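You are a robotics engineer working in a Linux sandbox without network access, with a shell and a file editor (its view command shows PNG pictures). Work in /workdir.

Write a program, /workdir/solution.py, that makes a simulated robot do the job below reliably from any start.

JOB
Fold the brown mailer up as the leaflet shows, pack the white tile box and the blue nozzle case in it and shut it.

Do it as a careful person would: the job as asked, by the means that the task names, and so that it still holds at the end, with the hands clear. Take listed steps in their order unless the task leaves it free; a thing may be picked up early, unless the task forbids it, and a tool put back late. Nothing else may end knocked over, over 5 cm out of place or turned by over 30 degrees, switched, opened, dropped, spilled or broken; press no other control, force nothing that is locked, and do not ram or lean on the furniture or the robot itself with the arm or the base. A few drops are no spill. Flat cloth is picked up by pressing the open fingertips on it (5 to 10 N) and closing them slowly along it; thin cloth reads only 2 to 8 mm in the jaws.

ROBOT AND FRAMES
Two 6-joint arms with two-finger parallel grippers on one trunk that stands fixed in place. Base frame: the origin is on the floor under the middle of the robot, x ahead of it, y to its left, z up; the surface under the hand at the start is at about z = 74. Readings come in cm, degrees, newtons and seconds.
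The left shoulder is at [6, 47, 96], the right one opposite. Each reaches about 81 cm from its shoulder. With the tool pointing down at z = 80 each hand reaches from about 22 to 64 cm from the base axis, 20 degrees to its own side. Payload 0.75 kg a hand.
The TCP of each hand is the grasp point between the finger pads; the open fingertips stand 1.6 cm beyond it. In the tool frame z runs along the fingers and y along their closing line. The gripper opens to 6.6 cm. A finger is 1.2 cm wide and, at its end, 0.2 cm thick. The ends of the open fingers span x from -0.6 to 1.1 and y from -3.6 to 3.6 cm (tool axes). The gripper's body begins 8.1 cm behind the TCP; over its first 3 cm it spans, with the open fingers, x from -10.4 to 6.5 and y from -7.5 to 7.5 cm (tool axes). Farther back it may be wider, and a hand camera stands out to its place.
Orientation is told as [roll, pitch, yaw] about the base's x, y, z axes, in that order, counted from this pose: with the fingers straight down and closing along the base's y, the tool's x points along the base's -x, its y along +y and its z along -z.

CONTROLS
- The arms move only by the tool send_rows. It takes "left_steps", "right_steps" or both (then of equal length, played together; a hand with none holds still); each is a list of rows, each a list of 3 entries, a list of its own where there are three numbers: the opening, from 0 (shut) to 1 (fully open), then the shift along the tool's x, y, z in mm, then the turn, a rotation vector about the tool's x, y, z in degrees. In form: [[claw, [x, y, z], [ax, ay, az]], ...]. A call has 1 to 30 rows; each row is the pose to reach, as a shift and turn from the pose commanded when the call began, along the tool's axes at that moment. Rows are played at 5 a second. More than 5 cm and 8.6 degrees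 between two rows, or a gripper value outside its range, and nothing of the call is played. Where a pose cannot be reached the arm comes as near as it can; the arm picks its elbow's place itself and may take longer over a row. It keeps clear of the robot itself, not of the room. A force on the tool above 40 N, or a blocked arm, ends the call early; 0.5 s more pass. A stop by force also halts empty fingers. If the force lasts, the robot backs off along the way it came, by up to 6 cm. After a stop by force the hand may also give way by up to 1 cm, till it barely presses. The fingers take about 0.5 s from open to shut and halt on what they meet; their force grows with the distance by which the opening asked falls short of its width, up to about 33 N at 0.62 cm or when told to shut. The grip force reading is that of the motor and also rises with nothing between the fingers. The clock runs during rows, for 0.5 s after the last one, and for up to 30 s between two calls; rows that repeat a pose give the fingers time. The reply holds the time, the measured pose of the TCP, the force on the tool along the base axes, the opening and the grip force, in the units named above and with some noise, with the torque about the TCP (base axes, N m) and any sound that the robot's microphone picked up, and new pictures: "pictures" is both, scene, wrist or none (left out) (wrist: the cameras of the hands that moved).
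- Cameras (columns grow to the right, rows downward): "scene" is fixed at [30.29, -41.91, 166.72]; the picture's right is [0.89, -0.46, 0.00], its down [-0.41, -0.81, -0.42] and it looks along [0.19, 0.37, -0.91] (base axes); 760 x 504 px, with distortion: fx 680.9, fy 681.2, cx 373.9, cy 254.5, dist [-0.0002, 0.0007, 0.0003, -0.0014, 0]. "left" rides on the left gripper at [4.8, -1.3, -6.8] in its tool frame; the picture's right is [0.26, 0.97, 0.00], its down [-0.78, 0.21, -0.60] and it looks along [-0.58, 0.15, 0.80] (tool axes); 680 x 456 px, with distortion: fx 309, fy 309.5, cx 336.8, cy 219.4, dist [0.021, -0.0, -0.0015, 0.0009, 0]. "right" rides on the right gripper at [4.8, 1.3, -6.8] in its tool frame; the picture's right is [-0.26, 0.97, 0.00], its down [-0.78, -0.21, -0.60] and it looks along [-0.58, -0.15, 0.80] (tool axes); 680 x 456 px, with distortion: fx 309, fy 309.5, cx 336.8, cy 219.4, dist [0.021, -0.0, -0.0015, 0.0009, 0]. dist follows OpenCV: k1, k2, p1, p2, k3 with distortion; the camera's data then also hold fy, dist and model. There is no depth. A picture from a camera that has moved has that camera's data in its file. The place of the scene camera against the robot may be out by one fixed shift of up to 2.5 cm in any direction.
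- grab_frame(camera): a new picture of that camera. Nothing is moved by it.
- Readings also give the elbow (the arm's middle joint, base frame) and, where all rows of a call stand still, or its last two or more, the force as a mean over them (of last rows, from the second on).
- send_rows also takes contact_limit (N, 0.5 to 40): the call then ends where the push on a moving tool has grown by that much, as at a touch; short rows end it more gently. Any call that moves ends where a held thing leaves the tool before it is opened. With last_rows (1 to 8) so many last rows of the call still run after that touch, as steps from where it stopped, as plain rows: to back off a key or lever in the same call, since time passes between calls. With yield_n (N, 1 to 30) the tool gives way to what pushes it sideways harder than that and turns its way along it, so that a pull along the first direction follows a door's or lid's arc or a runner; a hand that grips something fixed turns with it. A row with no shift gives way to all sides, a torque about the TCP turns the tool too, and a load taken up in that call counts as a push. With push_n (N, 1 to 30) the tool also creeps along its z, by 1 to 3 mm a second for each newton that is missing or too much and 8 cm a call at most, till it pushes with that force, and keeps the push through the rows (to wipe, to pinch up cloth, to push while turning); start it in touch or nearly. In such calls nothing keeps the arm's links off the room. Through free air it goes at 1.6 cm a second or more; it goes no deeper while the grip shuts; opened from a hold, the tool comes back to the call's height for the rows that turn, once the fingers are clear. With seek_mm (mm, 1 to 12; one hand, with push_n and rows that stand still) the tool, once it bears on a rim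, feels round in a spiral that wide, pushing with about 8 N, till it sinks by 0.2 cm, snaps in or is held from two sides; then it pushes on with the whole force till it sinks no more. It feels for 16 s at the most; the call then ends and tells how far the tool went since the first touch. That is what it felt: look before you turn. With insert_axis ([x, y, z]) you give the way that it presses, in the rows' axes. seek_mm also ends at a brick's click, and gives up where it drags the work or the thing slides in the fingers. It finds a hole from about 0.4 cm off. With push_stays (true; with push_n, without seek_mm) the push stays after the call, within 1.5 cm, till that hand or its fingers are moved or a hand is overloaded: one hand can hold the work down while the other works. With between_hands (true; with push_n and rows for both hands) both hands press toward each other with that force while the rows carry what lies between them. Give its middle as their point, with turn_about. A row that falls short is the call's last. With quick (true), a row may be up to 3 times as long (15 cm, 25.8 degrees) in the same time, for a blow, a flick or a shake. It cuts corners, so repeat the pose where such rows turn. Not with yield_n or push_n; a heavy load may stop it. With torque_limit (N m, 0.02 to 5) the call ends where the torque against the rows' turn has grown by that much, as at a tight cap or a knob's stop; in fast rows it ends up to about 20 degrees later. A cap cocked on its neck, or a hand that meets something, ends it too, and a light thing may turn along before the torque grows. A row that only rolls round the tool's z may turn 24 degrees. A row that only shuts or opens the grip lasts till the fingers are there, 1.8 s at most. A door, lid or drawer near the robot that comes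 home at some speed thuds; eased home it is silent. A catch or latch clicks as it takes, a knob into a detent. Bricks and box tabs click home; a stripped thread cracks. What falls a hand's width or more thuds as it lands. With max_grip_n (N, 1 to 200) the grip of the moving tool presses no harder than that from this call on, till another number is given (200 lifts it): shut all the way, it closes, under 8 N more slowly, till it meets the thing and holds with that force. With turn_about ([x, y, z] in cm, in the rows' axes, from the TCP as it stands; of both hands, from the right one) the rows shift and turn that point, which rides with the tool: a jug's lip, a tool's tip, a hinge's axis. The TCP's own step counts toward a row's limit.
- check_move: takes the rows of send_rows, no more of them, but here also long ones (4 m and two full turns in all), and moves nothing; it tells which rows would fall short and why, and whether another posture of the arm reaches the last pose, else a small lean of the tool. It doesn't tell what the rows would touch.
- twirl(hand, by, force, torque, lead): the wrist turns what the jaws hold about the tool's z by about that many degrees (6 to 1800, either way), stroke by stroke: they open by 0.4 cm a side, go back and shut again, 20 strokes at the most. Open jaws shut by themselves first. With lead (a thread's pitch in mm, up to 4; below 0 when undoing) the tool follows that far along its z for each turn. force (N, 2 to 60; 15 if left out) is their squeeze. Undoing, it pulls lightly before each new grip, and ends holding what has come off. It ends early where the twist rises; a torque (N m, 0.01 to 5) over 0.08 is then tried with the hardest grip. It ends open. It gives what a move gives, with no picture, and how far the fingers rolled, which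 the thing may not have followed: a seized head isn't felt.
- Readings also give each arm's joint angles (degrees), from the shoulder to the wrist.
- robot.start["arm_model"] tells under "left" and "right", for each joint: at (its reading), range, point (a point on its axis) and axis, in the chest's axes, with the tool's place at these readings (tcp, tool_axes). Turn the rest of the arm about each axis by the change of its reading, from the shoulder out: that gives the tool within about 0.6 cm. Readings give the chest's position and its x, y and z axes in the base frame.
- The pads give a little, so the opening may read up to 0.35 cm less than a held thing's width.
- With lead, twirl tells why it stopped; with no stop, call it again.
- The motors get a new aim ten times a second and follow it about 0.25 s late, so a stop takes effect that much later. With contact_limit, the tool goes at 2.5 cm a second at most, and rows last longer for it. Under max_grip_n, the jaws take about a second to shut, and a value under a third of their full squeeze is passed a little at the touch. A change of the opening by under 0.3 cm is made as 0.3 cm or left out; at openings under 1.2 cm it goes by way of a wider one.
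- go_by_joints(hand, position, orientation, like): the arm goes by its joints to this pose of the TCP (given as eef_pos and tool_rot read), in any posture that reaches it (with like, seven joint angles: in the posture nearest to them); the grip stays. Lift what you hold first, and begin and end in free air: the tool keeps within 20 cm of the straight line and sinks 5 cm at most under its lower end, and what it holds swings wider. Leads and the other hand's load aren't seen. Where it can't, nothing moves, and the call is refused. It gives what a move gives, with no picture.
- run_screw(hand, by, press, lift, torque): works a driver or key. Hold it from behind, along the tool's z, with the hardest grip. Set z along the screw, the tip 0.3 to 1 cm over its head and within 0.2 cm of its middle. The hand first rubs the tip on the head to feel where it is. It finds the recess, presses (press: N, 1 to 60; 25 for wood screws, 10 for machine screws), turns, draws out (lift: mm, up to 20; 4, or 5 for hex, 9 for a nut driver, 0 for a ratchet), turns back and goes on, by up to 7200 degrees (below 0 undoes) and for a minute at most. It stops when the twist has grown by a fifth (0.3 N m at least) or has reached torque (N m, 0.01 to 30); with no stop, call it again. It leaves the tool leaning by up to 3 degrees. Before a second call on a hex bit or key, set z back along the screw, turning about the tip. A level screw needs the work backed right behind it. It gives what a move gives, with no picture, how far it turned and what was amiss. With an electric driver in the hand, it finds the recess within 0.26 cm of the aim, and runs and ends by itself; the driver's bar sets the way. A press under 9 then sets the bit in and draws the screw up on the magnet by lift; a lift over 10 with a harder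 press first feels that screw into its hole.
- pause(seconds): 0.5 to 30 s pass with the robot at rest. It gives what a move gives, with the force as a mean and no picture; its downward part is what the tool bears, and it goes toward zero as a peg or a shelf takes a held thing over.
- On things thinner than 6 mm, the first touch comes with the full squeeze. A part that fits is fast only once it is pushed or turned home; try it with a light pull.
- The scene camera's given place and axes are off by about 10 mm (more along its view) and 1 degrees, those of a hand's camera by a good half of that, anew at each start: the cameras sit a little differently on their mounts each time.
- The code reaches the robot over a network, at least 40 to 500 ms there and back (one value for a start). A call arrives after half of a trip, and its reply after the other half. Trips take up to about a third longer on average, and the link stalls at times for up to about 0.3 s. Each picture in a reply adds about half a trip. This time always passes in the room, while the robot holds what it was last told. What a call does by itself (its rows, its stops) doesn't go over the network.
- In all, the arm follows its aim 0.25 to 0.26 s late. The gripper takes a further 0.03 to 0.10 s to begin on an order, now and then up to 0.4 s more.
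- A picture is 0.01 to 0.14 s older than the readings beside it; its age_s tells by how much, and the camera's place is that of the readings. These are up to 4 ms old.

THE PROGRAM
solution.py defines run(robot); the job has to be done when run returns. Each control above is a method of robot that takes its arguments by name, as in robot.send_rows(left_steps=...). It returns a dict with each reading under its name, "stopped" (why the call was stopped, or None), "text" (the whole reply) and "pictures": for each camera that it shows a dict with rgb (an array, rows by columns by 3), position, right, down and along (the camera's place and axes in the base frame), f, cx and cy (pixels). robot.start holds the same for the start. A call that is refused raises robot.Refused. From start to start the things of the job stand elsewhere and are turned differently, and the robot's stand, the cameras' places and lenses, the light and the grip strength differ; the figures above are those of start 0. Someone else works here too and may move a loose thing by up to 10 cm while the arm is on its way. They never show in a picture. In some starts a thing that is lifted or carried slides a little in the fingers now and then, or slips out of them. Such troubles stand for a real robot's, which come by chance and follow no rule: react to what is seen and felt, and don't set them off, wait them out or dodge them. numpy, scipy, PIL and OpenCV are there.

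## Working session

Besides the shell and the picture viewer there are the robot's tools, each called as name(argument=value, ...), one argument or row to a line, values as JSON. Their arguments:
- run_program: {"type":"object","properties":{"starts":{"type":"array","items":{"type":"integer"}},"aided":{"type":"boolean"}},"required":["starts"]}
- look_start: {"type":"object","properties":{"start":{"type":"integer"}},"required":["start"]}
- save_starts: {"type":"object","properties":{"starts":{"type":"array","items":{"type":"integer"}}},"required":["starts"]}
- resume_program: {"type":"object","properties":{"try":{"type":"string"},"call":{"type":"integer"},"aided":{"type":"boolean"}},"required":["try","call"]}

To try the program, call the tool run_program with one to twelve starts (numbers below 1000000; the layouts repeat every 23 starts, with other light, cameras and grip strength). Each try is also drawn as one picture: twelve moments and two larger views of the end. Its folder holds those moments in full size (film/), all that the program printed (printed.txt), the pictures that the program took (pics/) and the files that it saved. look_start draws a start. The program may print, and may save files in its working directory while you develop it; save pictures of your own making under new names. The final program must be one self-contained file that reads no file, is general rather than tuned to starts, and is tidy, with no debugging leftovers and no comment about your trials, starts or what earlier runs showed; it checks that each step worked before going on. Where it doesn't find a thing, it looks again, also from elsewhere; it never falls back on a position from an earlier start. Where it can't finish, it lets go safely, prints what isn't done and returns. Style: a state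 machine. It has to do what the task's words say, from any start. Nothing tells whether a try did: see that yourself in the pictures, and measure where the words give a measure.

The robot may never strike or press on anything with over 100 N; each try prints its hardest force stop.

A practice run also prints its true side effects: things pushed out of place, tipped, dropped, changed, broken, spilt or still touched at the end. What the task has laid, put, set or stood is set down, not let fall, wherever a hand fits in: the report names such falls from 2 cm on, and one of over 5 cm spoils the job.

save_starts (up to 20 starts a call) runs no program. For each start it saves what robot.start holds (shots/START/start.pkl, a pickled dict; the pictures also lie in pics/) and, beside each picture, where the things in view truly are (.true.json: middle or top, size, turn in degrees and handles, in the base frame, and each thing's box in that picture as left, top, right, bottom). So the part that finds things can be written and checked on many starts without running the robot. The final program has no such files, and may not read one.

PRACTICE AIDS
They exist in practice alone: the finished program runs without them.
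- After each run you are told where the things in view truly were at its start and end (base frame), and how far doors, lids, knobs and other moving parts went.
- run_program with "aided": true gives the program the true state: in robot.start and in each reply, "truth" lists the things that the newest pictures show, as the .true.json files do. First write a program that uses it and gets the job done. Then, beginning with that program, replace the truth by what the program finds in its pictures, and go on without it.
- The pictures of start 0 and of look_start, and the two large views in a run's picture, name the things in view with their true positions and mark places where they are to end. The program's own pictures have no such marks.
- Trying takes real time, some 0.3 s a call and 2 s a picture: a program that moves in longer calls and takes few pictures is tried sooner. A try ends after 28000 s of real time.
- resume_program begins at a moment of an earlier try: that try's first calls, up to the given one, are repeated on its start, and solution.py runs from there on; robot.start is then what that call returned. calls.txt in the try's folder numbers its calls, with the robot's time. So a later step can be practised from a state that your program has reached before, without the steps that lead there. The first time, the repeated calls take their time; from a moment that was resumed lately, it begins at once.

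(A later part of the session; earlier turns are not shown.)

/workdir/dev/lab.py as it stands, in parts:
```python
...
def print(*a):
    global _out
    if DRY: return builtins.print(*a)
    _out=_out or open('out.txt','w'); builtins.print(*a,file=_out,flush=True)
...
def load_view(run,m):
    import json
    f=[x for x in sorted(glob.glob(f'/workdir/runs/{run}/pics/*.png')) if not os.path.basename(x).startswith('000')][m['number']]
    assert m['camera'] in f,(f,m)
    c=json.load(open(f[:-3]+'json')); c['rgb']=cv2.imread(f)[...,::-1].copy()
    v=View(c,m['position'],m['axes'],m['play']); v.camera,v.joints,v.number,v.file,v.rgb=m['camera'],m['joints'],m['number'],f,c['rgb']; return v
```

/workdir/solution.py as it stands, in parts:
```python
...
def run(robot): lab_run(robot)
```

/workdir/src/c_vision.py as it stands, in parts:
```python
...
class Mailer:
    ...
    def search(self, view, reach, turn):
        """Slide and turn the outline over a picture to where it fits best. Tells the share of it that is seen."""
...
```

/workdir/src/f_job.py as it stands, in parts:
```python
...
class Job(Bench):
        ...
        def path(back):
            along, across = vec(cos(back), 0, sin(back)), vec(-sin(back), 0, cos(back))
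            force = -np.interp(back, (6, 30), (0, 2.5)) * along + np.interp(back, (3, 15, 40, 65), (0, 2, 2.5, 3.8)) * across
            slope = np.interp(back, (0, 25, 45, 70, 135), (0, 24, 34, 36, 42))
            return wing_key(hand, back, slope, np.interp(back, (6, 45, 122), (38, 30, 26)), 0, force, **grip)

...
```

```bash
cd /workdir; for s in 1 7 8 10; do echo "### $s"; awk '/== CLEAR/{n++} n==1' runs/051_start$s/out.txt | grep -v '^ #' | cut -c1-130 | head -14; done; sed -n 1,27p dev/ov.py; cat dev/mont.py
```

```text
### 1
== CLEAR #33 49s 17:08 
SPOT #36 p17-18 pick:254<park:168 tile box [27.83 28.73 74.  ] 65 err[ 0.33 -0.07] 0
SPOT #39 p19-20 pick:254<park:168 tile box [31.16 27.26 74.  ] 65 err[ 3.66 -1.54] 0
SPOT #43 p21-22 pick:254<park:168 tile box NONE
FIND #46 p23-23 tile box [27.84 28.71 74.  ] 65 err[ 0.34 -0.09] 0
SPOT #49 p24-25 pick:254<park:168 tile box [27.83 28.73 74.  ] 65 err[ 0.33 -0.07] 0
SPOT #52 p26-27 pick:254<park:168 tile box [31.18 27.31 74.  ] 66 err[ 3.68 -1.49] 1
SPOT #56 p28-29 pick:254<park:168 tile box NONE
FIND #59 p30-30 tile box [27.84 28.73 74.  ] 65 err[ 0.34 -0.07] -0
SPOT #62 p31-32 pick:254<park:168 tile box [27.84 28.73 74.  ] 66 err[ 0.34 -0.07] 1
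SPOT #65 p33-34 pick:254<park:168 tile box [31.17 27.27 74.  ] 65 err[ 3.67 -1.53] 0
TROUBLE the tile box could not be picked up at ['make_room:162', 'park:168', 'pick:269']
Could not make room for the folding: the tile box could not be picked up.
LOOK #74 p35 inspect:124<let_go:100 lr err[ 0.7 -0.1] 0 mis[0, 1, 1]  (0.4s)
### 7
== CLEAR #33 51s 17:09 
SPOT #36 p17-18 pick:254<park:168 tile box NONE
FIND #39 p19-19 tile box [41.12 14.1  74.  ] 134 err[ 0.42 -0.2 ] 0
SPOT #42 p20-21 pick:254<park:168 tile box [41.12 14.15 74.  ] 133 err[ 0.42 -0.15] -1
SPOT #44 p22-22 pick:254<park:168 tile box [41.12 14.06 74.  ] 134 err[ 0.42 -0.24] 0
SPOT #49 p23-23 pick:254<park:168 tile box [41.09 14.09 74.  ] 134 err[ 0.39 -0.21] 0
SPOT #53 p24-24 set_down:288<park:178 tile box [52.19 34.06 76.2 ] 155 err[ 0.69 -0.24] -1
SPOT #62 p25-25 set_down:299<park:178 tile box [52.12 33.75 74.08] 155 err[ 0.62 -0.25] -0
FIND #64 p26-26 tile box [52.08 33.8  74.  ] 155 err[ 0.58 -0.2 ] -0
FIND #64 p26-26 nozzle case [ 46.66 -35.68  74.  ] 96 err[ 0.26 -0.28] 0
SPOT #67 p27-28 pick:254<park:168 nozzle case NONE
FIND #70 p29-29 nozzle case [ 46.66 -35.68  74.  ] 96 err[ 0.26 -0.28] 0
SPOT #73 p30-31 pick:254<park:168 nozzle case NONE
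FIND #76 p32-32 nozzle case [ 46.66 -35.68  74.  ] 96 err[ 0.26 -0.28] 0
### 8
== CLEAR #33 49s 17:09 
SPOT #36 p17-18 pick:254<park:168 tile box NONE
FIND #39 p19-19 tile box [47.32 22.95 74.  ] 108 err[-0.18  0.15] -0
SPOT #42 p20-21 pick:254<park:168 tile box NONE
FIND #45 p22-22 tile box [47.31 22.94 74.  ] 108 err[-0.19  0.14] -0
SPOT #48 p23-24 pick:254<park:168 tile box NONE
FIND #51 p25-25 tile box [47.33 22.93 74.  ] 108 err[-0.17  0.13] 0
SPOT #54 p26-27 pick:254<park:168 tile box NONE
FIND #57 p28-28 tile box [47.31 22.94 74.  ] 108 err[-0.19  0.14] -0
SPOT #60 p29-30 pick:254<park:168 tile box NONE
TROUBLE the tile box could not be picked up at ['make_room:162', 'park:168', 'pick:269']
Could not make room for the folding: the tile box could not be picked up.
LOOK #69 p31 inspect:124<let_go:100 lr err[-0.3  0.1] -0 mis[0, 1, 1]  (0.4s)
### 10
== CLEAR #33 58s 17:09 
SPOT #35 p17-17 pick:254<park:168 tile box [27.24 22.28 74.  ] 137 err[ 0.44 -0.42] 0
SPOT #37 p18-18 pick:254<park:168 tile box [31.07 27.31 74.  ] 132 err[-0.13 -0.69] 0
SPOT #40 p19-19 pick:254<park:168 tile box [32.44 28.81 74.  ] 133 err[ 0.34 -0.39] 1
SPOT #42 p20-20 pick:254<park:168 tile box [32.38 28.89 74.  ] 133 err[ 0.28 -0.31] 1
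SPOT #46 p21-21 pick:254<park:168 tile box [32.37 28.88 74.  ] 133 err[ 0.27 -0.32] 1
SPOT #50 p22-22 set_down:288<park:178 tile box [32.   41.72 76.59] 155 err[ 0.3  -0.28] 0
SPOT #58 p23-23 set_down:299<park:178 tile box [32.08 41.59 74.08] 154 err[ 0.28 -0.31] 0
FIND #60 p24-24 tile box [32.1 41.6 74. ] 155 err[ 0.3 -0.3] 1
FIND #60 p24-24 nozzle case [ 33.   -38.37  74.  ] 51 err[ 0.5  -0.27] 0
SPOT #63 p25-26 pick:254<park:168 nozzle case NONE
FIND #66 p27-27 nozzle case [ 32.99 -38.36  74.  ] 51 err[ 0.49 -0.26] 0
SPOT #69 p28-29 pick:254<park:168 nozzle case NONE
FIND #72 p30-30 nozzle case [ 32.99 -38.37  74.  ] 51 err[ 0.49 -0.27] 0
"""overlay: ov.py run n [n...]: the looks at these calls, seen (red) and truth (green)"""
import sys; sys.path.insert(0,'/workdir/dev')
from lab import *
print=builtins.print
def true_mailer(r):
    m=copy.deepcopy(r['seen']); m.angles.update(r['A']); return m
def draw(v,ms,w=500):
    lens=np.vstack([np.c_[np.diag(v.focal),v.middle],EZ]); im=cv2.resize(v.rgb[...,::-1],None,fx=2,fy=2)
    for e in v.edges: cv2.circle(im,tuple(np.round(2*e).astype(int)),1,(255,255,0),-1)
    for m,c in ms:
        for P in m.polygons():
            px,d=v.project(P)
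            if d.min()>1: cv2.polylines(im,[np.round(2*px).astype(np.int32)],True,c,1,cv2.LINE_AA)
    if v.camera=='scene':
        c=np.round(2*v.project(ms[0][0].origin+vec(5,0,3))[0]).astype(int); im=cv2.getRectSubPix(im,(600,400),(float(c[0]),float(c[1])))
    else: im=cv2.rotate(im,cv2.ROTATE_180)
    return cv2.resize(im,(w,w*2//3),interpolation=cv2.INTER_AREA)
if __name__=='__main__':
    ims=[]
    for a in sys.argv[1:]:
        if 'start' in a: run=a; R=pickle.load(open(f'/workdir/runs/{run}/records.pkl','rb')); continue
        r=[r for r in R if r['n']==int(a) and r['kind']=='look'][0]
        for m in r['views']:
            im=draw(load_view(run,m),[(r['seen'],(0,0,255))],int(os.environ.get('W',500))); cv2.putText(im,f"{run} #{a} {m['camera']}",(3,14),0,.45,(0,255,255),1); ims.append(im)
    n=1500//ims[0].shape[1]
    while len(ims)%n: ims.append(ims[0]*0)
    cv2.imwrite('/tmp/a.png',np.vstack([np.hstack(ims[i:i+n]) for i in range(0,len(ims),n)]))
import sys,glob,cv2,numpy as np,os
a=sys.argv[1:]; d=sorted(glob.glob('/workdir/runs/*/'))[-1]
if a and os.path.isdir('/workdir/runs/'+a[0]): d='/workdir/runs/'+a.pop(0)+'/'
pat=a[0] if a else '*'; lo=int(a[1]) if len(a)>1 else 1; hi=int(a[2]) if len(a)>2 else 9999; W=int(a[3]) if len(a)>3 else 3
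f=[x for x in sorted(glob.glob(d+f'pics/*{pat}.png')) if lo<=int(os.path.basename(x)[:3])<=hi]; w=1500//W; h=w*2//3; ims=[]
for x in f:
    im=cv2.imread(x)
    if 'scene' not in x: im=cv2.rotate(im,cv2.ROTATE_180)
    elif os.environ.get('CROP'): x0,y0,cw=map(int,os.environ['CROP'].split(',')); im=im[y0:y0+cw*2//3,x0:x0+cw]
    im=cv2.resize(im,(w,h),interpolation=cv2.INTER_AREA if im.shape[1]>w else cv2.INTER_CUBIC); cv2.putText(im,os.path.basename(x)[:-4],(4,16),0,.5,(0,0,255),1); ims.append(im)
while len(ims)%W: ims.append(ims[0]*0)
cv2.imwrite('/tmp/a.png',np.vstack([np.hstack(ims[i:i+W]) for i in range(0,len(ims),W)]))
```

```bash
cd /workdir; cat > dev/pic.py <<'EOF'
"""pic.py run n n ... [run n ...]: montage of the program's pictures by the log's p-number"""
import sys,glob,cv2,numpy as np,os
W=int(os.environ.get('W',4)); w=1500//W; h=w*2//3; ims=[]
for a in sys.argv[1:]:
    if 'start' in a: run=a; F=[x for x in sorted(glob.glob(f'/workdir/runs/{run}/pics/*.png')) if not os.path.basename(x).startswith('000')]; continue
    x=F[int(a)]; im=cv2.imread(x)
    if 'scene' not in x: im=cv2.rotate(im,cv2.ROTATE_180)
    elif os.environ.get('CROP'): x0,y0,cw=map(int,os.environ['CROP'].split(',')); im=im[y0:y0+cw*2//3,x0:x0+cw]
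    im=cv2.resize(im,(w,h),interpolation=cv2.INTER_AREA if im.shape[1]>w else cv2.INTER_CUBIC); cv2.putText(im,f'{run[4:]} p{a}',(4,16),0,.5,(0,0,255),1); ims.append(im)
while len(ims)%W: ims.append(ims[0]*0)
cv2.imwrite('/tmp/a.png',np.vstack([np.hstack(ims[i:i+W]) for i in range(0,len(ims),W)]))
EOF
for s in 11 3 4 5; do grep 'SPOT.*NONE' runs/051_start$s/out.txt | cut -c1-100 | sed "s/^/$s /"; done; python3 dev/pic.py 051_start1 17 19 21 051_start7 17 22 27 051_start8 17 051_start10 25
```

```text
11 SPOT #61 p25-26 pick:254<park:168 nozzle case NONE
11 SPOT #334 p89-90 set_down:299<carry_in:562 tile box NONE
3 SPOT #389 p106-107 set_down:299<carry_in:562 nozzle case NONE
4 SPOT #322 p82-83 set_down:299<carry_in:562 tile box NONE
5 SPOT #413 p117-118 pick:254<carry_in:551 tile box NONE
5 SPOT #444 p129-130 set_down:299<carry_in:562 tile box NONE
```

View /tmp/a.png

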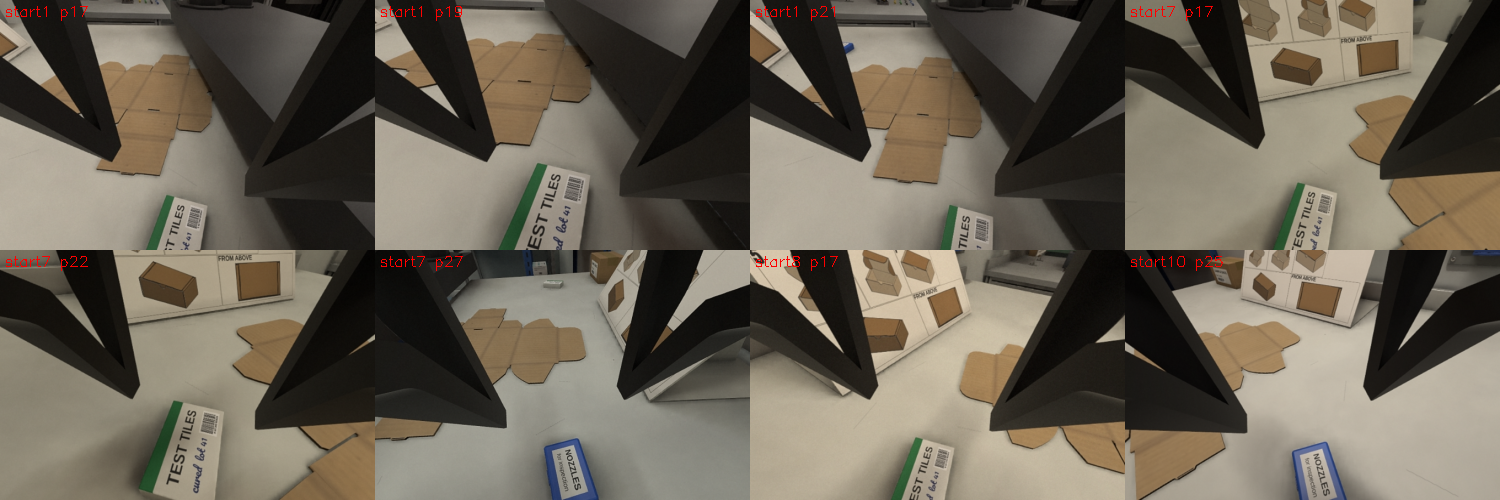

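```bash
cd /workdir; python3 dev/pic.py 051_start11 89 90 051_start3 106 107 051_start4 82 051_start5 129 130 051_start1 20; for s in 11 3 4 5; do echo "## $s"; awk '/== SEAT/,/== RIGHT_WING/' runs/051_start$s/out.txt | grep 'SPOT\|FIND' | cut -c1-110; done
```

```text
## 11
SPOT #308 p80-81 pick:254<carry_in:551 tile box [52.24 31.62 74.  ] 155 err[-0.16 -0.08] -0
SPOT #310 p82-82 pick:254<carry_in:551 tile box [52.23 31.57 74.  ] 155 err[-0.17 -0.13] -0
SPOT #315 p83-83 pick:254<carry_in:551 tile box [52.1  31.64 74.  ] 155 err[-0.3  -0.06] -0
SPOT #324 p88-88 set_down:288<carry_in:562 tile box [37.11  1.24 81.93] 1 err[0.01 0.14] -0
SPOT #334 p89-90 set_down:299<carry_in:562 tile box NONE
FIND #344 p94-94 tile box [36.    0.94 74.  ] 0 err[-0.1   0.04] 0
SPOT #348 p97-97 pack:546 tile box [35.84  0.93 74.28] 0 err[-0.26  0.03] 0
SPOT #350 p98-98 pick:254<carry_in:551 nozzle case [ 52.43 -33.85  74.  ] 25 err[-0.37 -0.05] -0
SPOT #352 p99-99 pick:254<carry_in:551 nozzle case [ 52.4  -33.86  74.  ] 25 err[-0.4  -0.06] 0
SPOT #357 p100-100 pick:254<carry_in:551 nozzle case [ 52.37 -33.87  74.  ] 25 err[-0.43 -0.07] -0
SPOT #366 p105-105 set_down:288<carry_in:562 nozzle case [36.58 -4.41 82.39] 180 err[-0.42 -0.01] 1
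SPOT #375 p106-106 set_down:299<carry_in:562 nozzle case [36.05 -4.89 74.36] 180 err[-0.35  0.01] 0
SPOT #379 p109-109 pack:546 nozzle case [36.12 -4.89 74.28] 179 err[-0.28  0.01] -1
## 3
SPOT #332 p86-86 pick:254<carry_in:551 tile box [36.3  43.91 74.  ] 156 err[ 0.8  -0.19] -0
SPOT #334 p87-87 pick:254<carry_in:551 tile box [36.15 43.93 74.  ] 155 err[ 0.65 -0.17] -1
SPOT #339 p88-88 pick:254<carry_in:551 tile box [36.08 43.91 74.  ] 155 err[ 0.58 -0.19] -1
SPOT #348 p93-93 set_down:288<carry_in:562 tile box [37.55  2.32 82.17] 180 err[ 0.45 -0.18] 0
SPOT #357 p94-94 set_down:299<carry_in:562 tile box [36.76  2.13 74.36] 179 err[ 0.36 -0.27] 0
SPOT #361 p97-97 pack:546 tile box [36.89  2.2  74.28] 178 err[ 0.49 -0.2 ] -1
SPOT #363 p98-98 pick:254<carry_in:551 nozzle case [ 33.93 -43.99  74.  ] 25 err[ 0.03 -0.19] -0
SPOT #365 p99-99 pick:254<carry_in:551 nozzle case [ 33.94 -43.99  74.  ] 25 err[ 0.04 -0.19] -0
SPOT #370 p100-100 pick:254<carry_in:551 nozzle case [ 33.95 -43.98  74.  ] 25 err[ 0.05 -0.18] -0
SPOT #379 p105-105 set_down:288<carry_in:562 nozzle case [37.11 -3.72 82.16] 176 err[ 0.41 -0.22] -1
SPOT #389 p106-107 set_down:299<carry_in:562 nozzle case NONE
FIND #399 p111-111 nozzle case [36.35 -3.3  74.  ] 180 err[ 0.45 -0.2 ] 1
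SPOT #403 p114-114 pack:546 nozzle case [36.27 -3.32 74.28] 178 err[ 0.37 -0.22] -1
## 4
SPOT #291 p71-72 pick:254<carry_in:551 tile box [52.21 31.8  74.  ] 155 err[-0.09 -0.1 ] 0
SPOT #293 p73-73 pick:254<carry_in:551 tile box [58.26 27.02 74.  ] 156 err[-0.24 -0.08] 0
SPOT #296 p74-74 pick:254<carry_in:551 tile box [59.1  26.38 74.  ] 157 err[-0.1  -0.12] -0
SPOT #298 p75-75 pick:254<carry_in:551 tile box [59.06 26.37 74.  ] 157 err[-0.14 -0.13] -0
SPOT #303 p76-76 pick:254<carry_in:551 tile box [59.05 26.33 74.  ] 157 err[-0.15 -0.17] -0
SPOT #312 p81-81 set_down:288<carry_in:562 tile box [36.44  2.03 82.69] 2 err[ 0.04 -0.07] 1
SPOT #322 p82-83 set_down:299<carry_in:562 tile box NONE
FIND #332 p87-87 tile box [35.75  2.54 74.  ] 0 err[0.05 0.04] -1
SPOT #336 p90-90 pack:546 tile box [35.7   2.4  74.28] 180 err[ 0.  -0.1] -1
SPOT #338 p91-91 pick:254<carry_in:551 nozzle case [ 51.18 -37.68  74.  ] 103 err[-0.02 -0.18] 0
SPOT #340 p92-92 pick:254<carry_in:551 nozzle case [ 51.16 -37.71  74.  ] 103 err[-0.04 -0.21] 0
SPOT #345 p93-93 pick:254<carry_in:551 nozzle case [ 51.15 -37.73  74.  ] 103 err[-0.05 -0.23] 0
SPOT #354 p98-98 set_down:288<carry_in:562 nozzle case [36.2  -3.05 81.94] 180 err[-0.1  -0.15] 0
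SPOT #362 p99-99 set_down:299<carry_in:562 nozzle case [35.76 -3.25 74.36] 1 err[-0.14 -0.15] 0
SPOT #366 p102-102 pack:546 nozzle case [35.82 -3.23 74.28] 2 err[-0.08 -0.13] 1
## 5
SPOT #410 p115-116 pick:254<carry_in:551 tile box [50.43 40.64 74.  ] 66 err[ 0.63 -0.46] -2
SPOT #413 p117-118 pick:254<carry_in:551 tile box NONE
FIND #416 p119-119 tile box [50.41 40.57 74.  ] 68 err[ 0.61 -0.53] -0
SPOT #419 p120-121 pick:254<carry_in:551 tile box [50.43 40.58 74.  ] 68 err[ 0.63 -0.52] -0
SPOT #421 p122-122 pick:254<carry_in:551 tile box [50.38 40.63 74.  ] 68 err[ 0.58 -0.47] -0
SPOT #425 p123-123 pick:254<carry_in:551 tile box [50.41 40.65 74.  ] 68 err[ 0.61 -0.45] -0
SPOT #434 p128-128 set_down:288<carry_in:562 tile box [36.21  2.59 81.86] 180 err[ 0.01 -0.41] -0
SPOT #444 p129-130 set_down:299<carry_in:562 tile box NONE
FIND #454 p134-134 tile box [36.2   3.04 74.  ] 0 err[ 0.3  -0.26] 1
SPOT #458 p137-137 pack:546 tile box [36.13  3.01 74.28] 179 err[ 0.23 -0.29] -0
SPOT #460 p138-138 pick:254<carry_in:551 nozzle case [ 52.18 -31.91  74.  ] 25 err[-0.02 -0.51] -1
SPOT #462 p139-139 pick:254<carry_in:551 nozzle case [ 52.09 -31.92  74.  ] 25 err[-0.11 -0.52] -1
SPOT #467 p140-140 pick:254<carry_in:551 nozzle case [ 52.12 -31.91  74.  ] 25 err[-0.08 -0.51] -1
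SPOT #476 p145-145 set_down:288<carry_in:562 nozzle case [35.94 -2.72 82.2 ] 178 err[ 0.14 -0.32] -1
SPOT #485 p146-146 set_down:299<carry_in:562 nozzle case [35.8  -2.77 74.36] 179 err[ 0.1  -0.27] -0
SPOT #489 p149-149 pack:546 nozzle case [35.85 -2.75 74.28] 179 err[ 0.15 -0.25] -0
```

View /tmp/a.png

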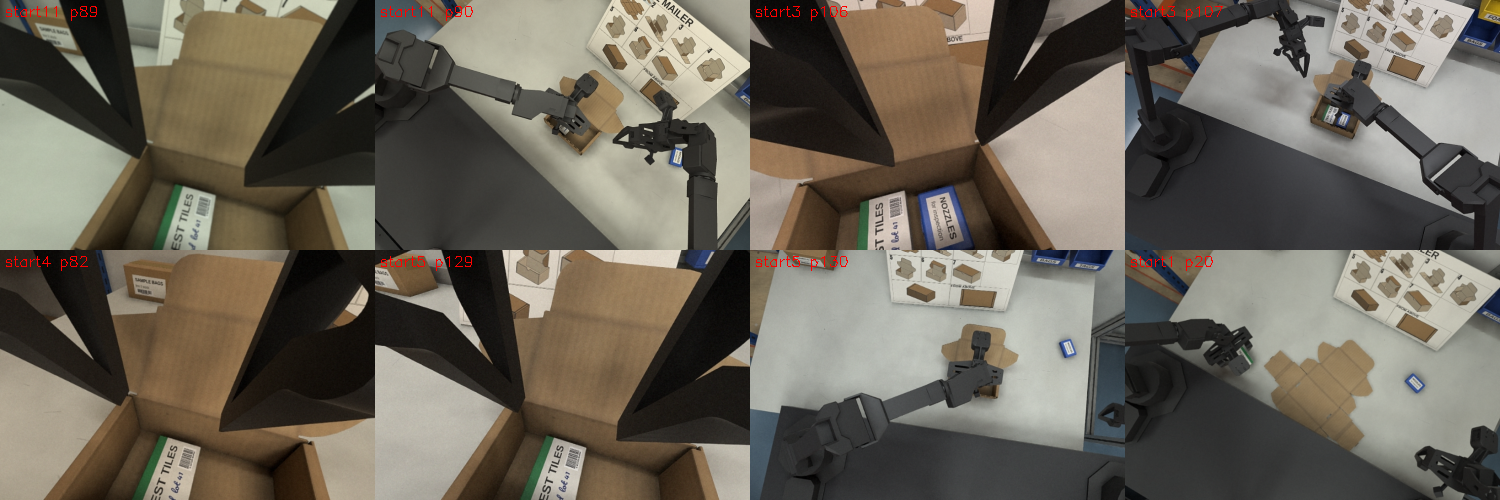

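```bash
cd /workdir; f(){ awk '/== FRONT/{n++} n>=1 && /== BACK/{exit} n>=1' runs/051_start$1/out.txt | grep 'pry:28[3-9]\|pry:29\|press_base:141\|!!' | sed 's/<raise_front:25.//; s/ w[0-9.]*//g; s/stopped in row/row/; s/: the force.*//' | cut -c1-150 | head -$2; }; for s in 0 15; do echo "## $s"; f $s 17; done; for s in 5 3; do echo "## $s"; f $s 11; done; sed -n 278,296p src/f_job.py | cut -c1-100
```

```text
## 0
 #93 153s press_base:141 |l[0.9 0.8 0.3] d[0.1 0.3 0. ] F[-1  0 17] |err[-0.4 -0. ] -0 
 #98 159s pry:283 |r[-8.1 -5.5  0.7] d[-0.2 -0.2  0.4] F[ -6 -13  20] |err[-0.4 -0. ] -0 
 #99 161s pry:284 |l[0.7 0.8 0.3] d[-0.1  0.3 -0. ] F[17 -7 18] |r[-7.6 -5.2  0.7] d[-0.1  0.1  0.4] F[-17 -11  17] |err[-0.2 -0.1] -0 
 #100 164s pry:287 |r[-7.  -5.5  0.8] d[ 0.4 -0.2  0.1] F[-10  -1  -5] |err[-0.6 -0.1] -2 
 #101 168s pry:288 |r[-6.9 -5.5  0.8] d[ 0.5 -0.3 -0.2] F[-7  0 -9] |err[-0.6 -0.1] -3 
 #102 170s pry:294 |l[0.2 0.9 0.3] d[-0.6  0.4  0. ] F[ 5  4 24] |r[-3.6 -6.7  3.5] d[ 3.  -1.5  0.1] F[-2 -1 -9] |err[-0.4 -0.1] -3 
 #103 172s pry:297 |l[0.2 0.8 0.3] d[-0.6  0.3 -0. ] F[-4  4 24] |r[-7.9 -5.4  3.1] d[-0.1 -0.2 -0.3] F[ 6 10 -8] |err[-0.5 -0.1] -3 
 #109 178s pry:283 |r[-7.9 -5.1  0.7] d[0.1 0.2 0.6] F[ -7 -12  17] |err[-0.4 -0. ] -0 
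 #110 180s pry:284 |l[0.1 0.7 0.3] d[-0.6  0.4 -0. ] F[10  1 18] |r[-7.4 -5.   0.7] d[0.  0.2 0.6] F[-19 -13  17] |err[-0.4 -0. ] -0 
 #111 185s pry:287 |r[-6.8 -5.2  0.8] d[0.6 0.  0.2] F[-7  5 -8] |err[-0.7 -0.1] -2 
 #112 188s pry:288 |r[-6.7 -5.4  0.9] d[ 0.7 -0.1 -0.1] F[ -6   4 -10] |err[-0.8 -0.1] -3 
 #113 191s pry:294 |l[-0.1  0.7  0.3] d[-0.8  0.3  0. ] F[ 5  5 19] |r[-3.7 -6.6  3.7] d[ 2.9 -1.3  0.4] F[ 1 -1 -8] |err[-0.8 -0. ] -3 
 #114 193s pry:297 |l[-0.   0.7  0.3] d[-0.7  0.3  0. ] F[-5  6 24] |r[-8.  -5.1  3.4] d[-0.1  0.1  0. ] F[ 7 11 -7] |err[-0.8 -0. ] -3 
 #121 200s pry:283 |r[-8.1 -5.4  0.7] d[-0.1 -0.2  0.2] F[ -8 -11  16] |err[-0.3 -0. ] 0 
 #122 202s pry:284 |l[-0.4  0.7  0.3] d[-0.7  0.3  0. ] F[ 3 10 20] |r[-7.4 -5.2  0.7] d[0.1 0.1 0.2] F[-18 -10  15] |err[-0.3 -0. ] 0 
 #123 204s pry:287 |r[-7.3 -5.1  0.7] d[0.1 0.1 0.1] F[-14  -4   2] |err[-0.4 -0. ] 0 
 #124 208s pry:288 |r[-6.7 -5.5  0.8] d[ 0.7 -0.3 -0.2] F[ -3   7 -11] |err[-0.8 -0.1] -3 
## 15
 #135 215s press_base:141 |l[0.8 0.7 0.3] d[0.  0.2 0. ] F[-3  1 26] |err[0.3 0.4] 0 
 #140 221s pry:283 |r[-7.8 -4.9  0.7] d[0.2 0.3 0.4] F[-3 -6 10] |err[0.3 0.4] 0 
 #141 223s pry:284 |l[0.7 0.8 0.3] d[-0.1  0.3  0. ] F[11 -2 23] |r[-7.3 -4.8  0.8] d[0.1 0.5 0.5] F[-17 -11  14] |err[0.4 0.4] 0 
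 #142 227s pry:287 |r[-7.3 -4.8  0.8] d[0.2 0.4 0.1] F[-10   4 -10] |err[0.4 0.3] 0 
 #143 230s pry:288 |r[-7.2 -4.8  1.1] d[0.2 0.4 0.1] F[ -9   7 -10] |err[0.4 0.4] -1 
 #144 233s pry:294 |l[0.5 0.8 0.3] d[-0.3  0.3  0. ] F[ 8  2 28] |r[-3.7 -6.2  3.7] d[ 3.  -1.   0.4] F[ 0  1 -8] |err[0.4 0.3] -2 
 #145 235s pry:297 |l[0.5 0.8 0.3] d[-0.3  0.3  0. ] F[-4  4 29] |r[-7.8 -5.2  3.4] d[0. 0. 0.] F[ 5 11 -8] |err[0.4 0.3] -2 
 #151 240s pry:283 |r[-8.1 -5.4  0.7] d[-0.2 -0.2  0.6] F[-10 -18  29] |err[0.5 0.1] -0 
  !! 152 ['row 2 (right hand)
 #152 241s pry:284 |l[0.4 0.9 0.3] d[-0.3  0.3  0. ] F[ 2 -2  3] |r[-8.1 -5.4  0.7] d[-0.7 -0.1  0.6] F[2 1 3] |err[0.5 0.2] -0 
TROUBLE a moveas cut short (row 2 (right hand)
 #164 264s press_base:141 |l[0.7 0.3 0.3] d[-0.1 -0.2  0. ] F[-4  1 13] |err[0.6 0.2] -0 
 #168 269s pry:283 |r[-7.8 -5.   0.7] d[0.2 0.2 0.4] F[-6 -8 14] |err[0.6 0.2] -0 
 #169 271s pry:284 |l[0.3 0.4 0.3] d[-0.5 -0.1  0. ] F[ 6  4 16] |r[-7.5 -4.9  0.8] d[-0.1  0.4  0.4] F[-19 -12  18] |err[0.7 0.1] -0 
 #170 274s pry:287 |r[-6.9 -5.2  0.8] d[0.6 0.  0.1] F[-7  3 -7] |err[0.2 0.1] -2 
 #171 277s pry:288 |r[-6.8 -5.2  0.8] d[ 0.6 -0.  -0.2] F[ -7   4 -11] |err[0.2 0.1] -3 
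 #172 280s pry:294 |l[-0.4  0.2  0.3] d[-1.2 -0.3  0. ] F[ 8 -1 18] |r[-3.9 -6.2  3.7] d[ 2.7 -0.9  0.3] F[-1  0 -8] |err[0.4 0.2] -4 
## 5
 #97 144s press_base:141 |l[0.7 0.8 0.4] d[-0.1  0.3  0.1] F[-1  0 30] |err[-0.2 -0. ] -1 
 #102 149s pry:283 |r[-8.  -5.3  0.7] d[-0.  -0.1  0.3] F[ -6 -10  14] |err[-0.2 -0. ] -1 
 #103 151s pry:284 |l[0.7 0.9 0.4] d[-0.1  0.4  0.1] F[ 9  0 23] |r[-7.1 -5.   0.7] d[0.3 0.2 0.4] F[-13  -5  11] |err[-0.2 -0. ] -1 
 #104 154s pry:287 |r[-7.  -5.   0.7] d[0.4 0.2 0.1] F[-8  7 -7] |err[-0.2 -0. ] -1 
 #105 157s pry:288 |r[-7. -5.  1.] d[ 0.4  0.2 -0.1] F[ -6  10 -10] |err[-0.2 -0. ] -1 
 #106 160s pry:294 |l[0.5 0.9 0.4] d[-0.3  0.4  0.1] F[ 1  9 26] |r[-3.5 -6.4  3.6] d[ 3.2 -1.1  0.2] F[-1 -1 -7] |err[-0.2 -0. ] -2 
 #107 162s pry:297 |l[0.5 0.9 0.4] d[-0.3  0.4  0.1] F[-4  5 32] |r[-7.9 -5.1  3.4] d[-0.1  0.1 -0. ] F[ 5 10 -7] |err[-0.2 -0. ] -2 
 #111 164s pry:283 |r[-7.9 -5.1  0.6] d[0.  0.1 0.5] F[ -9 -16  20] |err[ 0.1 -0.3] -1 
 #112 166s pry:284 |l[0.2 1.2 0.4] d[-0.2  0.4  0.1] F[ 4  4 25] |r[-7.4 -4.8  0.7] d[0.1 0.4 0.6] F[-17 -10  14] |err[ 0.1 -0.3] -1 
 #113 171s pry:287 |r[-7.3 -4.9  0.8] d[0.1 0.3 0.1] F[-10   4  -8] |err[ 0.  -0.3] -1 
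 #114 174s pry:288 |r[-7.2 -4.9  0.9] d[ 0.2  0.3 -0.1] F[ -9   6 -11] |err[ 0.  -0.3] -1 F=2
## 3
 #126 190s press_base:141 |l[0.9 1.1 0.3] d[0.1 0.6 0. ] F[-6  7 28] |err[ 0.3 -0.2] -0 
 #131 196s pry:283 |r[-7.9 -5.1  0.6] d[0.  0.1 0.3] F[ -6 -11   9] |err[ 0.3 -0.2] -0 
 #132 198s pry:284 |l[0.9 1.1 0.3] d[0.1 0.6 0. ] F[ 4  8 22] |r[-7.3 -5.1  0.6] d[0.2 0.1 0.3] F[-14  -8  10] |err[ 0.2 -0.2] -1 
 #133 201s pry:287 |r[-7.1 -5.2  0.6] d[ 0.4 -0.  -0. ] F[-10   4  -8] |err[ 0.1 -0.2] -2 
 #134 204s pry:288 |r[-7.  -5.3  0.8] d[ 0.4 -0.  -0.2] F[ -8   4 -10] |err[ 0.1 -0.2] -2 
 #135 207s pry:294 |l[0.8 1.2 0.3] d[0.  0.7 0. ] F[ 3  8 26] |r[-3.3 -6.5  3.7] d[ 3.4 -1.3  0.3] F[ 0 -1 -7] |err[-0.1 -0.2] -4 
 #136 209s pry:297 |l[0.9 1.1 0.3] d[0.1 0.6 0. ] F[-3  4 29] |r[-7.7 -5.3  3.4] d[ 0.1 -0.1  0. ] F[ 5 10 -7] |err[-0.1 -0.2] -4 
 #141 214s pry:283 |r[-8.  -5.1  0.6] d[-0.   0.2  0.5] F[ -8 -14  20] |err[ 0.3 -0.2] -1 F=3
 #142 216s pry:284 |l[0.6 1.2 0.3] d[0.1 0.6 0. ] F[ 7  4 23] |r[-7.4 -4.9  0.6] d[0.1 0.3 0.5] F[-18 -11  15] |err[ 0.3 -0.2] -1 F=3
 #143 220s pry:287 |r[-7.3 -4.9  0.7] d[ 0.1  0.3 -0. ] F[-9  5 -8] |err[ 0.3 -0.2] -1 F=3
 #144 224s pry:288 |r[-7.3 -5.   1. ] d[ 0.2  0.2 -0. ] F[ -9   6 -11] |err[ 0.3 -0.2] -1 F=6
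            at = finger_key(hinge + length * outward(angle) + beyond * R[:, 2] + vec(-gap, 0, rise),
            return shifted(at, max(0, finger_key(rise * EZ, R, grip, -EX).p[2] - at.p[2]) * EZ)

        self.go({hand: [key(start, .8, 2.5), key(start, .6, 1)]}, step=2)
        self.settle(hand)
        self.go({hand: [key(start, .5, rise) for rise in (.6, .3, -depth)]})
        self.go(self.braced(hand, [key(start, gap, -depth) for gap in (.25, 0)]
                            + [key(start, 0, -depth, share * force(start)) for share in (.25, .5, .7
        if start < 4:
            self.go({hand: [key(start, 0, rise, force(start)) for rise in np.arange(-depth, .25, .03
            self.go({hand: [key(start, 0, rise, force(start)) for rise in np.arange(.25, .6, .03)]})
        rise = np.r_[np.arange(.6 * (start < 4), 1.1, .15), np.arange(1.3, 9, .3)]
        angles = [angle for angle in start + np.degrees(rise / length) if angle <= max(end, start)]
        if self.lag(hand)[0] < -1.5:
            self.go(self.braced(hand, [key(start, 0, 2)]))
            return
        self.go(self.braced(hand, [key(a, push=force(a), grip=np.interp(a, (50, 85), (1, .5))) for a
        if end < 80:
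            last = angles[-1]
```

```bash
cd /workdir; for s in 0 15 5 3 2 4 9 11; do echo "## $s"; awk '/== FRONT/{n++} n>=1 && /== BACK/{exit} n>=1' runs/051_start$s/out.txt | python3 -c "
import sys,re
o=''
for l in sys.stdin:
    m=re.match(r' #(\d+) \S+ pry:(\d+)<raise_front:(\d+).*\|r\[(.*?)\] d\[(.*?)\] F\[(.*?)\].*err\S*.*\] (\S+) ?(tilt\d+ )?(F=\d+)?',l)
    if m and m[2] in('284','288','294','292'):
        p=m[4].split(); o+=f'({p[0]},{p[2]} y{m[7]} {m[9] or \"\"})'
        if m[2]!='288' and m[2]!='284': print('  ',m[1],m[3],o); o=''
    if l.startswith('TROUBLE'): print('  ',o,'T'); o=''
" | cut -c1-150| head -9; done
```

```text
## 0
   102 254 (-7.6,0.7 y-0 )(-6.9,0.8 y-3 )(-3.6,3.5 y-3 )
   113 254 (-7.4,0.7 y-0 )(-6.7,0.9 y-3 )(-3.7,3.7 y-3 )
   125 254 (-7.4,0.7 y0 )(-6.7,0.8 y-3 )(-3.7,3.8 y-4 )
   134 254 (-7.3,0.7 y0 )(-4.9,1.5 y-4 )(-7.1,2.7 y-4 )
    T
   195 254 (-7.7,0.3 y-0 )(-7.8,0.4 y-0 )(-3.5,3.6 y-5 )
   206 254 (-7.4,0.7 y-0 )(-6.9,0.8 y-2 )(-3.7,3.9 y-3 )
   216 254 (-7.4,0.7 y0 )(-6.6,1. y-3 )(-3.9,3.8 y-4 )
   (-8.,0.7 y-1 ) T
## 15
   144 254 (-7.3,0.8 y0 )(-7.2,1.1 y-1 )(-3.7,3.7 y-2 )
   (-8.1,0.7 y-0 ) T
   172 254 (-7.5,0.8 y-0 )(-6.8,0.8 y-3 )(-3.9,3.7 y-4 )
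   (-7.7,0.7 y-0 ) T
   199 254 (-7.5,0.8 y-0 )(-6.7,0.9 y-3 )(-4.,3.8 y-4 )
   (-8.2,0.7 y-0 ) T
   260 254 (-7.6,0.7 y0 )(-6.8,0.9 y-3 )(-3.8,3.8 y-4 )
   270 254 (-7.5,0.8 y-0 )(-6.6,1. y-3 F=2)(-3.9,3.9 y-4 )
   281 254 (-7.4,0.7 y0 )(-6.4,1. y-4 )(-4.,4. y-4 )
## 5
   106 254 (-7.1,0.7 y-1 )(-7.,1. y-1 )(-3.5,3.6 y-2 )
   115 254 (-7.4,0.7 y-1 )(-7.2,0.9 y-1 F=2)(-3.5,3.7 y-3 )
   124 254 (-7.4,0.7 y-1 )(-7.2,0.9 y-1 F=2)(-3.5,3.7 y-3 )
   134 254 (-7.3,0.7 y-0 )(-7.3,0.8 y-1 )(-3.7,3.7 y-2 )
    T
   208 254 (-7.3,0.7 y-0 )(-7.1,0.7 y-1 )(-3.6,3.6 y-5 )
   219 254 (-7.3,0.7 y-1 F=3)(-7.2,0.8 y-1 F=4)(-6.1,3.3 y-4 F=27)
   227 258 (-7.2,0.6 y-1 F=8)(-3.2,4.9 y-2 F=82)
   228 258 (-3.2,4.8 y-2 F=84)
## 3
   135 254 (-7.3,0.6 y-1 )(-7.,0.8 y-2 )(-3.3,3.7 y-4 )
   145 254 (-7.4,0.6 y-1 F=3)(-7.3,1. y-1 F=6)(-6.1,3.3 y-3 F=29)
   153 258 (-7.1,0.6 y0 F=10)(-3.4,4.9 y-1 F=82)
   154 258 (-3.2,4.9 y-1 F=87)
## 2
   104 254 (-7.3,0.4 y-0 )(-6.9,0.8 y-2 )(-6.1,3.4 y-2 F=29)
   112 258 (-7.2,0.5 y0 F=10)(-3.2,4.8 y-2 F=84)
   113 258 (-3.,4.9 y-2 F=87)
## 4
   106 254 (-7.6,0.3 y-0 )(-7.6,0.4 y-0 )(-6.3,3.1 y-3 F=27)
   113 258 (-7.2,0.7 y0 F=9)(-3.3,5. y-2 F=80)
   114 258 (-3.2,5. y-2 F=83)
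## 9
   104 254 (-7.8,0.4 y0 )(-7.8,0.4 y0 )(-6.3,3.1 y-5 F=27)
   112 258 (-7.4,0.7 y0 F=9)(-3.4,5. y-3 F=77)
   113 258 (-3.1,5. y-3 F=81)
## 11
   132 254 (-7.4,0.7 y-0 )(-7.4,0.9 y-0 )(-6.4,3. y-4 F=22)
   142 258 (-7.3,0.7 y-0 F=5)(-3.4,5.1 y-1 F=79)
   143 258 (-3.2,5.2 y-1 F=85)
```

```bash
cd /workdir; f(){ awk '/== LEFT_SIDE/{n++} n==1 && /== SQUARE/{exit} n==1' runs/051_start$1/out.txt | grep 'fold_side:45[0-6]\|!!' | grep -v 'slip_under' | python3 -c "
import sys,re
for l in sys.stdin:
    if '!!' in l: print(l.strip()[:30]); continue
    m=re.match(r' #(\d+) \S+ (\w+):.*\|l(\[.*?\]) d(\[.*?\]) F(\[.*?\]) (w\S+)',l)
    if m: print(m[1],m[2][:4],re.sub(' +',' ',m[3]+m[4]+m[5]),m[6],*sorted(re.findall(r'(?:l[OPI]|lBE|tilt|\bB)=?-?\d+',l)))
" | sed -n "$2p"; }; for s in 2 9; do echo "## $s"; f $s 3,16; done; for s in 4; do echo "## $s"; f $s 3,16; done
```

```text
## 2
189 fold [0.6 7.3 9.5][0.1 0.1 0.3][-7 7 3] w0.0 B=49 lBE=90 lI=6 lO=90 lP=8
190 fold [0.4 9.3 7.5][-0. 0.1 0.3][2 0 4] w5.59 B=49 lBE=90 lI=7 lO=90 lP=8
191 fold [0.7 8.1 6.6][0.2 0.1 0.4][-7 8 5] w5.9 B=49 lBE=90 lI=12 lO=90 lP=34
192 fold [0.7 7.3 5.3][0.2 0. 0.5][-7 9 6] w5.59 B=49 lBE=90 lI=14 lO=90 lP=69
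193 fold [0.7 6.8 4. ][ 0.2 -0.2 0.7][-7 8 4] w4.62 B=49 lBE=89 lI=51 lO=90 lP=71
194 fold [0.6 7.1 3.4][ 0.1 -0.4 0.7][-8 7 3] w2.71 B=49 lBE=89 lI=82 lO=90 lP=70
216 latc [0.6 7.8 3.3][ 0.2 -0.2 0.4][ 10 -14 -6] w2.97 B=49 lBE=88 lI=101 lO=88 lP=58
217 latc [0.8 8.3 9.8][0.4 0.3 0.4][ 0 0 -7] w2.97 B=49 lBE=62 lI=67 lO=52 lP=39
## 9
186 fold [0.7 7.3 9.7][0.2 0. 0.5][-2 4 4] w0.0 B=50 lBE=88 lI=6 lO=88 lP=7
187 fold [0.3 9.3 7.6][-0.1 0.1 0.3][ 1 -1 4] w5.63 B=50 lBE=89 lI=5 lO=90 lP=6
188 fold [0.8 8. 6.8][ 0.4 -0. 0.6][-6 9 6] w5.94 B=50 lBE=90 lI=12 lO=90 lP=27
189 fold [0.8 7.1 5.5][ 0.3 -0.1 0.7][-7 9 6] w5.67 B=50 lBE=90 lI=13 lO=90 lP=64
190 fold [0.8 6.7 4. ][ 0.4 -0.3 0.7][-7 8 5] w4.69 B=50 lBE=89 lI=52 lO=90 lP=72
191 fold [0.7 7.1 3.6][ 0.3 -0.4 0.9][-5 7 5] w2.64 B=50 lBE=88 lI=74 lO=88 lP=80
212 latc [0.6 7.9 3.2][ 0.1 -0.1 0.3][ 6 -14 -7] w2.99 B=50 lBE=89 lI=103 lO=89 lP=62
213 latc [0.8 8.1 9.7][0.4 0.1 0.3][ 1 -1 -7] w2.96 B=50 lBE=60 lI=69 lO=51 lP=42
## 4
187 fold [0.5 7.4 9.5][0.1 0.1 0.2][-5 7 4] w0.0 B=50 lBE=89 lI=6 lO=89 lP=7
188 fold [0.2 9.4 7.4][-0.2 0.1 0.2][ 1 -2 4] w5.54 B=50 lBE=90 lI=5 lO=90 lP=6
189 fold [0.7 8.2 6.6][0.3 0.1 0.4][-5 8 5] w5.83 B=50 lBE=90 lI=12 lO=90 lP=31
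190 fold [0.7 7.2 5.3][ 0.3 -0. 0.5][-7 8 5] w5.54 B=50 lBE=90 lI=12 lO=90 lP=71
191 fold [0.8 6.8 3.9][ 0.3 -0.2 0.6][-6 8 5] w4.61 B=51 lBE=89 lI=48 lO=90 lP=76
192 fold [0.6 7.1 3.4][ 0.1 -0.4 0.6][-5 7 4] w2.7 B=51 lBE=88 lI=77 lO=88 lP=78
!! 208 ['heard: click']
209 latc [0.9 8.2 3. ][0.5 0.2 0.1][ 8 -12 -6] w2.95 B=52 lBE=89 lI=100 lO=90 lP=79
210 latc [0.9 8.2 9.6][0.5 0.2 0.2][ 1 -1 -6] w2.95 B=52 lBE=89 lI=100 lO=90 lP=79
```

```bash
cd /workdir; cat > dev/rows.py <<'EOF'
"""rows.py run STATE nth hand regex angles [lo hi]: compact per-call lines"""
import sys,re
run,state,nth,hand,pat,ang=sys.argv[1:7]; lo,hi=(int(sys.argv[7]),int(sys.argv[8])) if len(sys.argv)>7 else (0,999); n=0; on=False; out=[]
for l in open(f'/workdir/runs/{run}/out.txt'):
    if l.startswith('=='): n+=l.split()[1]==state; on=l.split()[1]==state and n==int(nth)
    if not on: continue
    if '!!' in l: out.append(l.strip()[:60]); continue
    m=re.match(r' #(\d+) \S+ (\S+) (.*)',l)
    if not m or not re.search(pat,m[2]): continue
    o=[m[1],m[2].split('<')[0]]
    for h in hand:
        k=re.search(r'\|'+h+r'(\[.*?\]) d(\[.*?\]) F(\[.*?\]) (w\S+)',l)
        if k: o+=[h+re.sub(r'\[ ','[',re.sub(' +',' ',k[1]+k[2]+k[3])),k[4]]
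    o+=[x for a in ang.split(',') for x in re.findall(r' ('+a+r'=?-?\d+\??)',l)]
    out.append(' '.join(o))
print('\n'.join(out[lo:hi]))
EOF
for s in 2 4; do echo "## $s"; python3 dev/rows.py 051_start$s LEFT_SIDE 1 l rock lO,lP,lI,B 0 14; done; for s in 3 5 11 9; do echo "## $s"; python3 dev/rows.py 051_start$s LEFT_SIDE 1 l rock lP,B | awk '{printf "%s ", ($1=="!!")?"CLICK":$(NF-1)} END{print $NF}'; done; grep -h 'LOOK.*raise_back:3[5-9]\|LOOK.*fold_ears' runs/051_start{2,4,9}/out.txt | grep inspect | cut -d' ' -f2,4,9- | cut -c1-150
```

```text
## 2
195 rock:471 l[0.5 7.7 3.3][0.1 -0.2 0.4][-10 9 2] w0.86 lO=90 lP=70 lI=110 B=49
196 rock:471 l[0.5 7.7 3.3][0.1 -0.2 0.4][-2 1 2] w1.96 lO=89 lP=65 lI=103 B=49
197 rock:471 l[0.5 7.4 3.3][0.1 -0.2 0.4][10 -12 -5] w2.31 lO=88 lP=63 lI=97 B=49
198 rock:471 l[0.6 7.6 3.2][0.1 0. 0.3][9 -11 0] w1.17 lO=90 lP=66 lI=112 B=49
199 rock:471 l[0.6 7.8 3.2][0.2 0.2 0.3][-10 12 2] w0.9 lO=90 lP=68 lI=112 B=49
200 rock:471 l[0.6 7.8 3.2][0.2 -0.1 0.3][-10 12 0] w0.86 lO=90 lP=69 lI=111 B=49
201 rock:471 l[0.6 7.7 3.2][0.2 -0.2 0.3][10 -15 -6] w1.87 lO=89 lP=63 lI=106 B=49
202 rock:471 l[0.6 7.4 3.3][0.1 -0.2 0.4][9 -12 -5] w2.2 lO=88 lP=60 lI=99 B=49
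203 rock:471 l[0.6 7.7 3.2][0.2 0.1 0.3][9 -10 0] w1.17 lO=90 lP=64 lI=113 B=49
204 rock:471 l[0.6 7.8 3.2][0.2 0.2 0.3][-8 10 2] w0.88 lO=90 lP=67 lI=113 B=49
205 rock:471 l[0.7 7.8 3.2][0.2 -0.1 0.3][-10 11 1] w0.86 lO=90 lP=69 lI=111 B=49
206 rock:471 l[0.6 7.7 3.2][0.1 -0.2 0.3][10 -14 -7] w1.87 lO=89 lP=62 lI=105 B=49
207 rock:471 l[0.5 7.4 3.3][0.1 -0.2 0.4][10 -11 -5] w2.2 lO=88 lP=59 lI=100 B=49
208 rock:471 l[0.6 7.7 3.2][0.2 0.1 0.3][4 -5 -1] w1.17 lO=90 lP=63 lI=114 B=49
## 4
193 rock:471 l[0.5 7.6 3.4][0.1 -0.3 0.5][-1 1 5] w0.86 lO=90 lP=69 lI=111 B=51
194 rock:471 l[0.6 7.6 3.4][0.1 -0.3 0.5][-7 8 3] w1.94 lO=89 lP=67 lI=102 B=51
195 rock:471 l[0.5 7.5 3. ][0. -0.1 0.1][9 -13 -6] w2.3 lO=89 lP=68 lI=98 B=51
196 rock:471 l[0.4 7.5 3.1][-0.1 -0.1 0.2][5 -9 -2] w1.19 lO=90 lP=70 lI=107 B=51
197 rock:471 l[0.4 7.6 3.1][-0. 0. 0.2][-6 8 3] w0.9 lO=90 lP=73 lI=107 B=51
198 rock:471 l[0.5 7.7 3.1][0. -0.2 0.2][-7 10 0] w0.86 lO=90 lP=76 lI=105 B=51
199 rock:471 l[0.8 8.1 3. ][0.3 0.2 0.1][7 -12 -6] w2.02 lO=90 lP=74 lI=106 B=51
200 rock:471 l[0.8 7.9 3. ][0.4 0.3 0.1][8 -11 -7] w2.02 lO=90 lP=74 lI=106 B=51
201 rock:471 l[0.6 7.6 3.1][0.1 0. 0.2][8 -12 -1] w1.19 lO=90 lP=75 lI=104 B=51
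202 rock:471 l[0.6 7.8 3.1][0.2 0.2 0.2][-6 9 2] w0.94 lO=90 lP=77 lI=103 B=51
203 rock:471 l[0.7 7.8 3.2][0.2 -0.1 0.3][-7 10 2] w0.86 lO=90 lP=79 lI=102 B=51
204 rock:471 l[0.8 8.1 3. ][0.4 0.2 0.1][8 -13 -6] w1.94 lO=90 lP=75 lI=104 B=52
205 rock:471 l[0.7 7.8 3. ][0.2 0.2 0.1][8 -11 -6] w2.27 lO=90 lP=75 lI=104 B=52
206 rock:471 l[0.6 7.7 3. ][0.1 0.1 0.1][3 -5 -2] w1.19 lO=90 lP=76 lI=103 B=52
## 3
lP=90 lP=68 lP=50 lP=73 CLICK lP=81 B=55
## 5
lP=72 lP=72 lP=72 lP=70 lP=73 lP=78 lP=77 lP=77 lP=78 CLICK lP=81 lP=83 B=54
## 11
lP=86 lP=67 lP=49 lP=70 CLICK lP=80 B=54
## 9
lP=76 lP=61 lP=46 lP=69 lP=75 lP=71 lP=71 lP=71 lP=73 lP=74 lP=66 lP=63 lP=65 lP=70 lP=72 lP=65 lP=62 lP=63 lP=71 lP=72 B=50
#144 inspect:124<raise_back:362 mis[0, 1, 1] F=67 B=55 L=-35 lW=18/17 (0.8s)
#163 inspect:124<fold_ears:392 mis[0, 0] F=87/87 B=48/48 L=-35 lW=17/17 rFE=81/92! rBE=61/59 (0.6s)
#181 inspect:124<fold_ears:392 0 mis[0, 0] F=90/89 B=48/48 L=-36 lFE=81/91! lBE=61/62 lW=18/17 rFE=81/92! rBE=60/59 (0.8s)
#145 inspect:124<raise_back:362 mis[0, 1, 1] F=67 B=58 L=-40 lW=17/17 (1.0s)
#161 inspect:124<fold_ears:392 mis[0, 0] F=89/89 B=52/52 L=-40 lW=18/17 rFE=78/92! rBE=55/56 (0.9s)
#179 inspect:124<fold_ears:392 -0 mis[0, 0] F=90/89 B=50/50 L=-41 lFE=91/90 lBE=60/59 lW=16/17 rFE=78/92! rBE=57/56 (0.4s)
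#144 inspect:124<raise_back:362 0 mis[0, 1, 1] F=69 B=58 L=-39 lW=18/17 (0.8s)
#160 inspect:124<fold_ears:392 1 mis[0, 0] F=89/89 B=57/57 L=-38/-38 lW=18/17 rFE=80/93! rBE=55 (0.6s)
#178 inspect:124<fold_ears:392 1 mis[0, 2] F=90/90 B=51/51 L=-39 lFE=80/92! lBE=60/58 lW=19/17 rFE=80/93! rBE=55/6! (0.8s)
```

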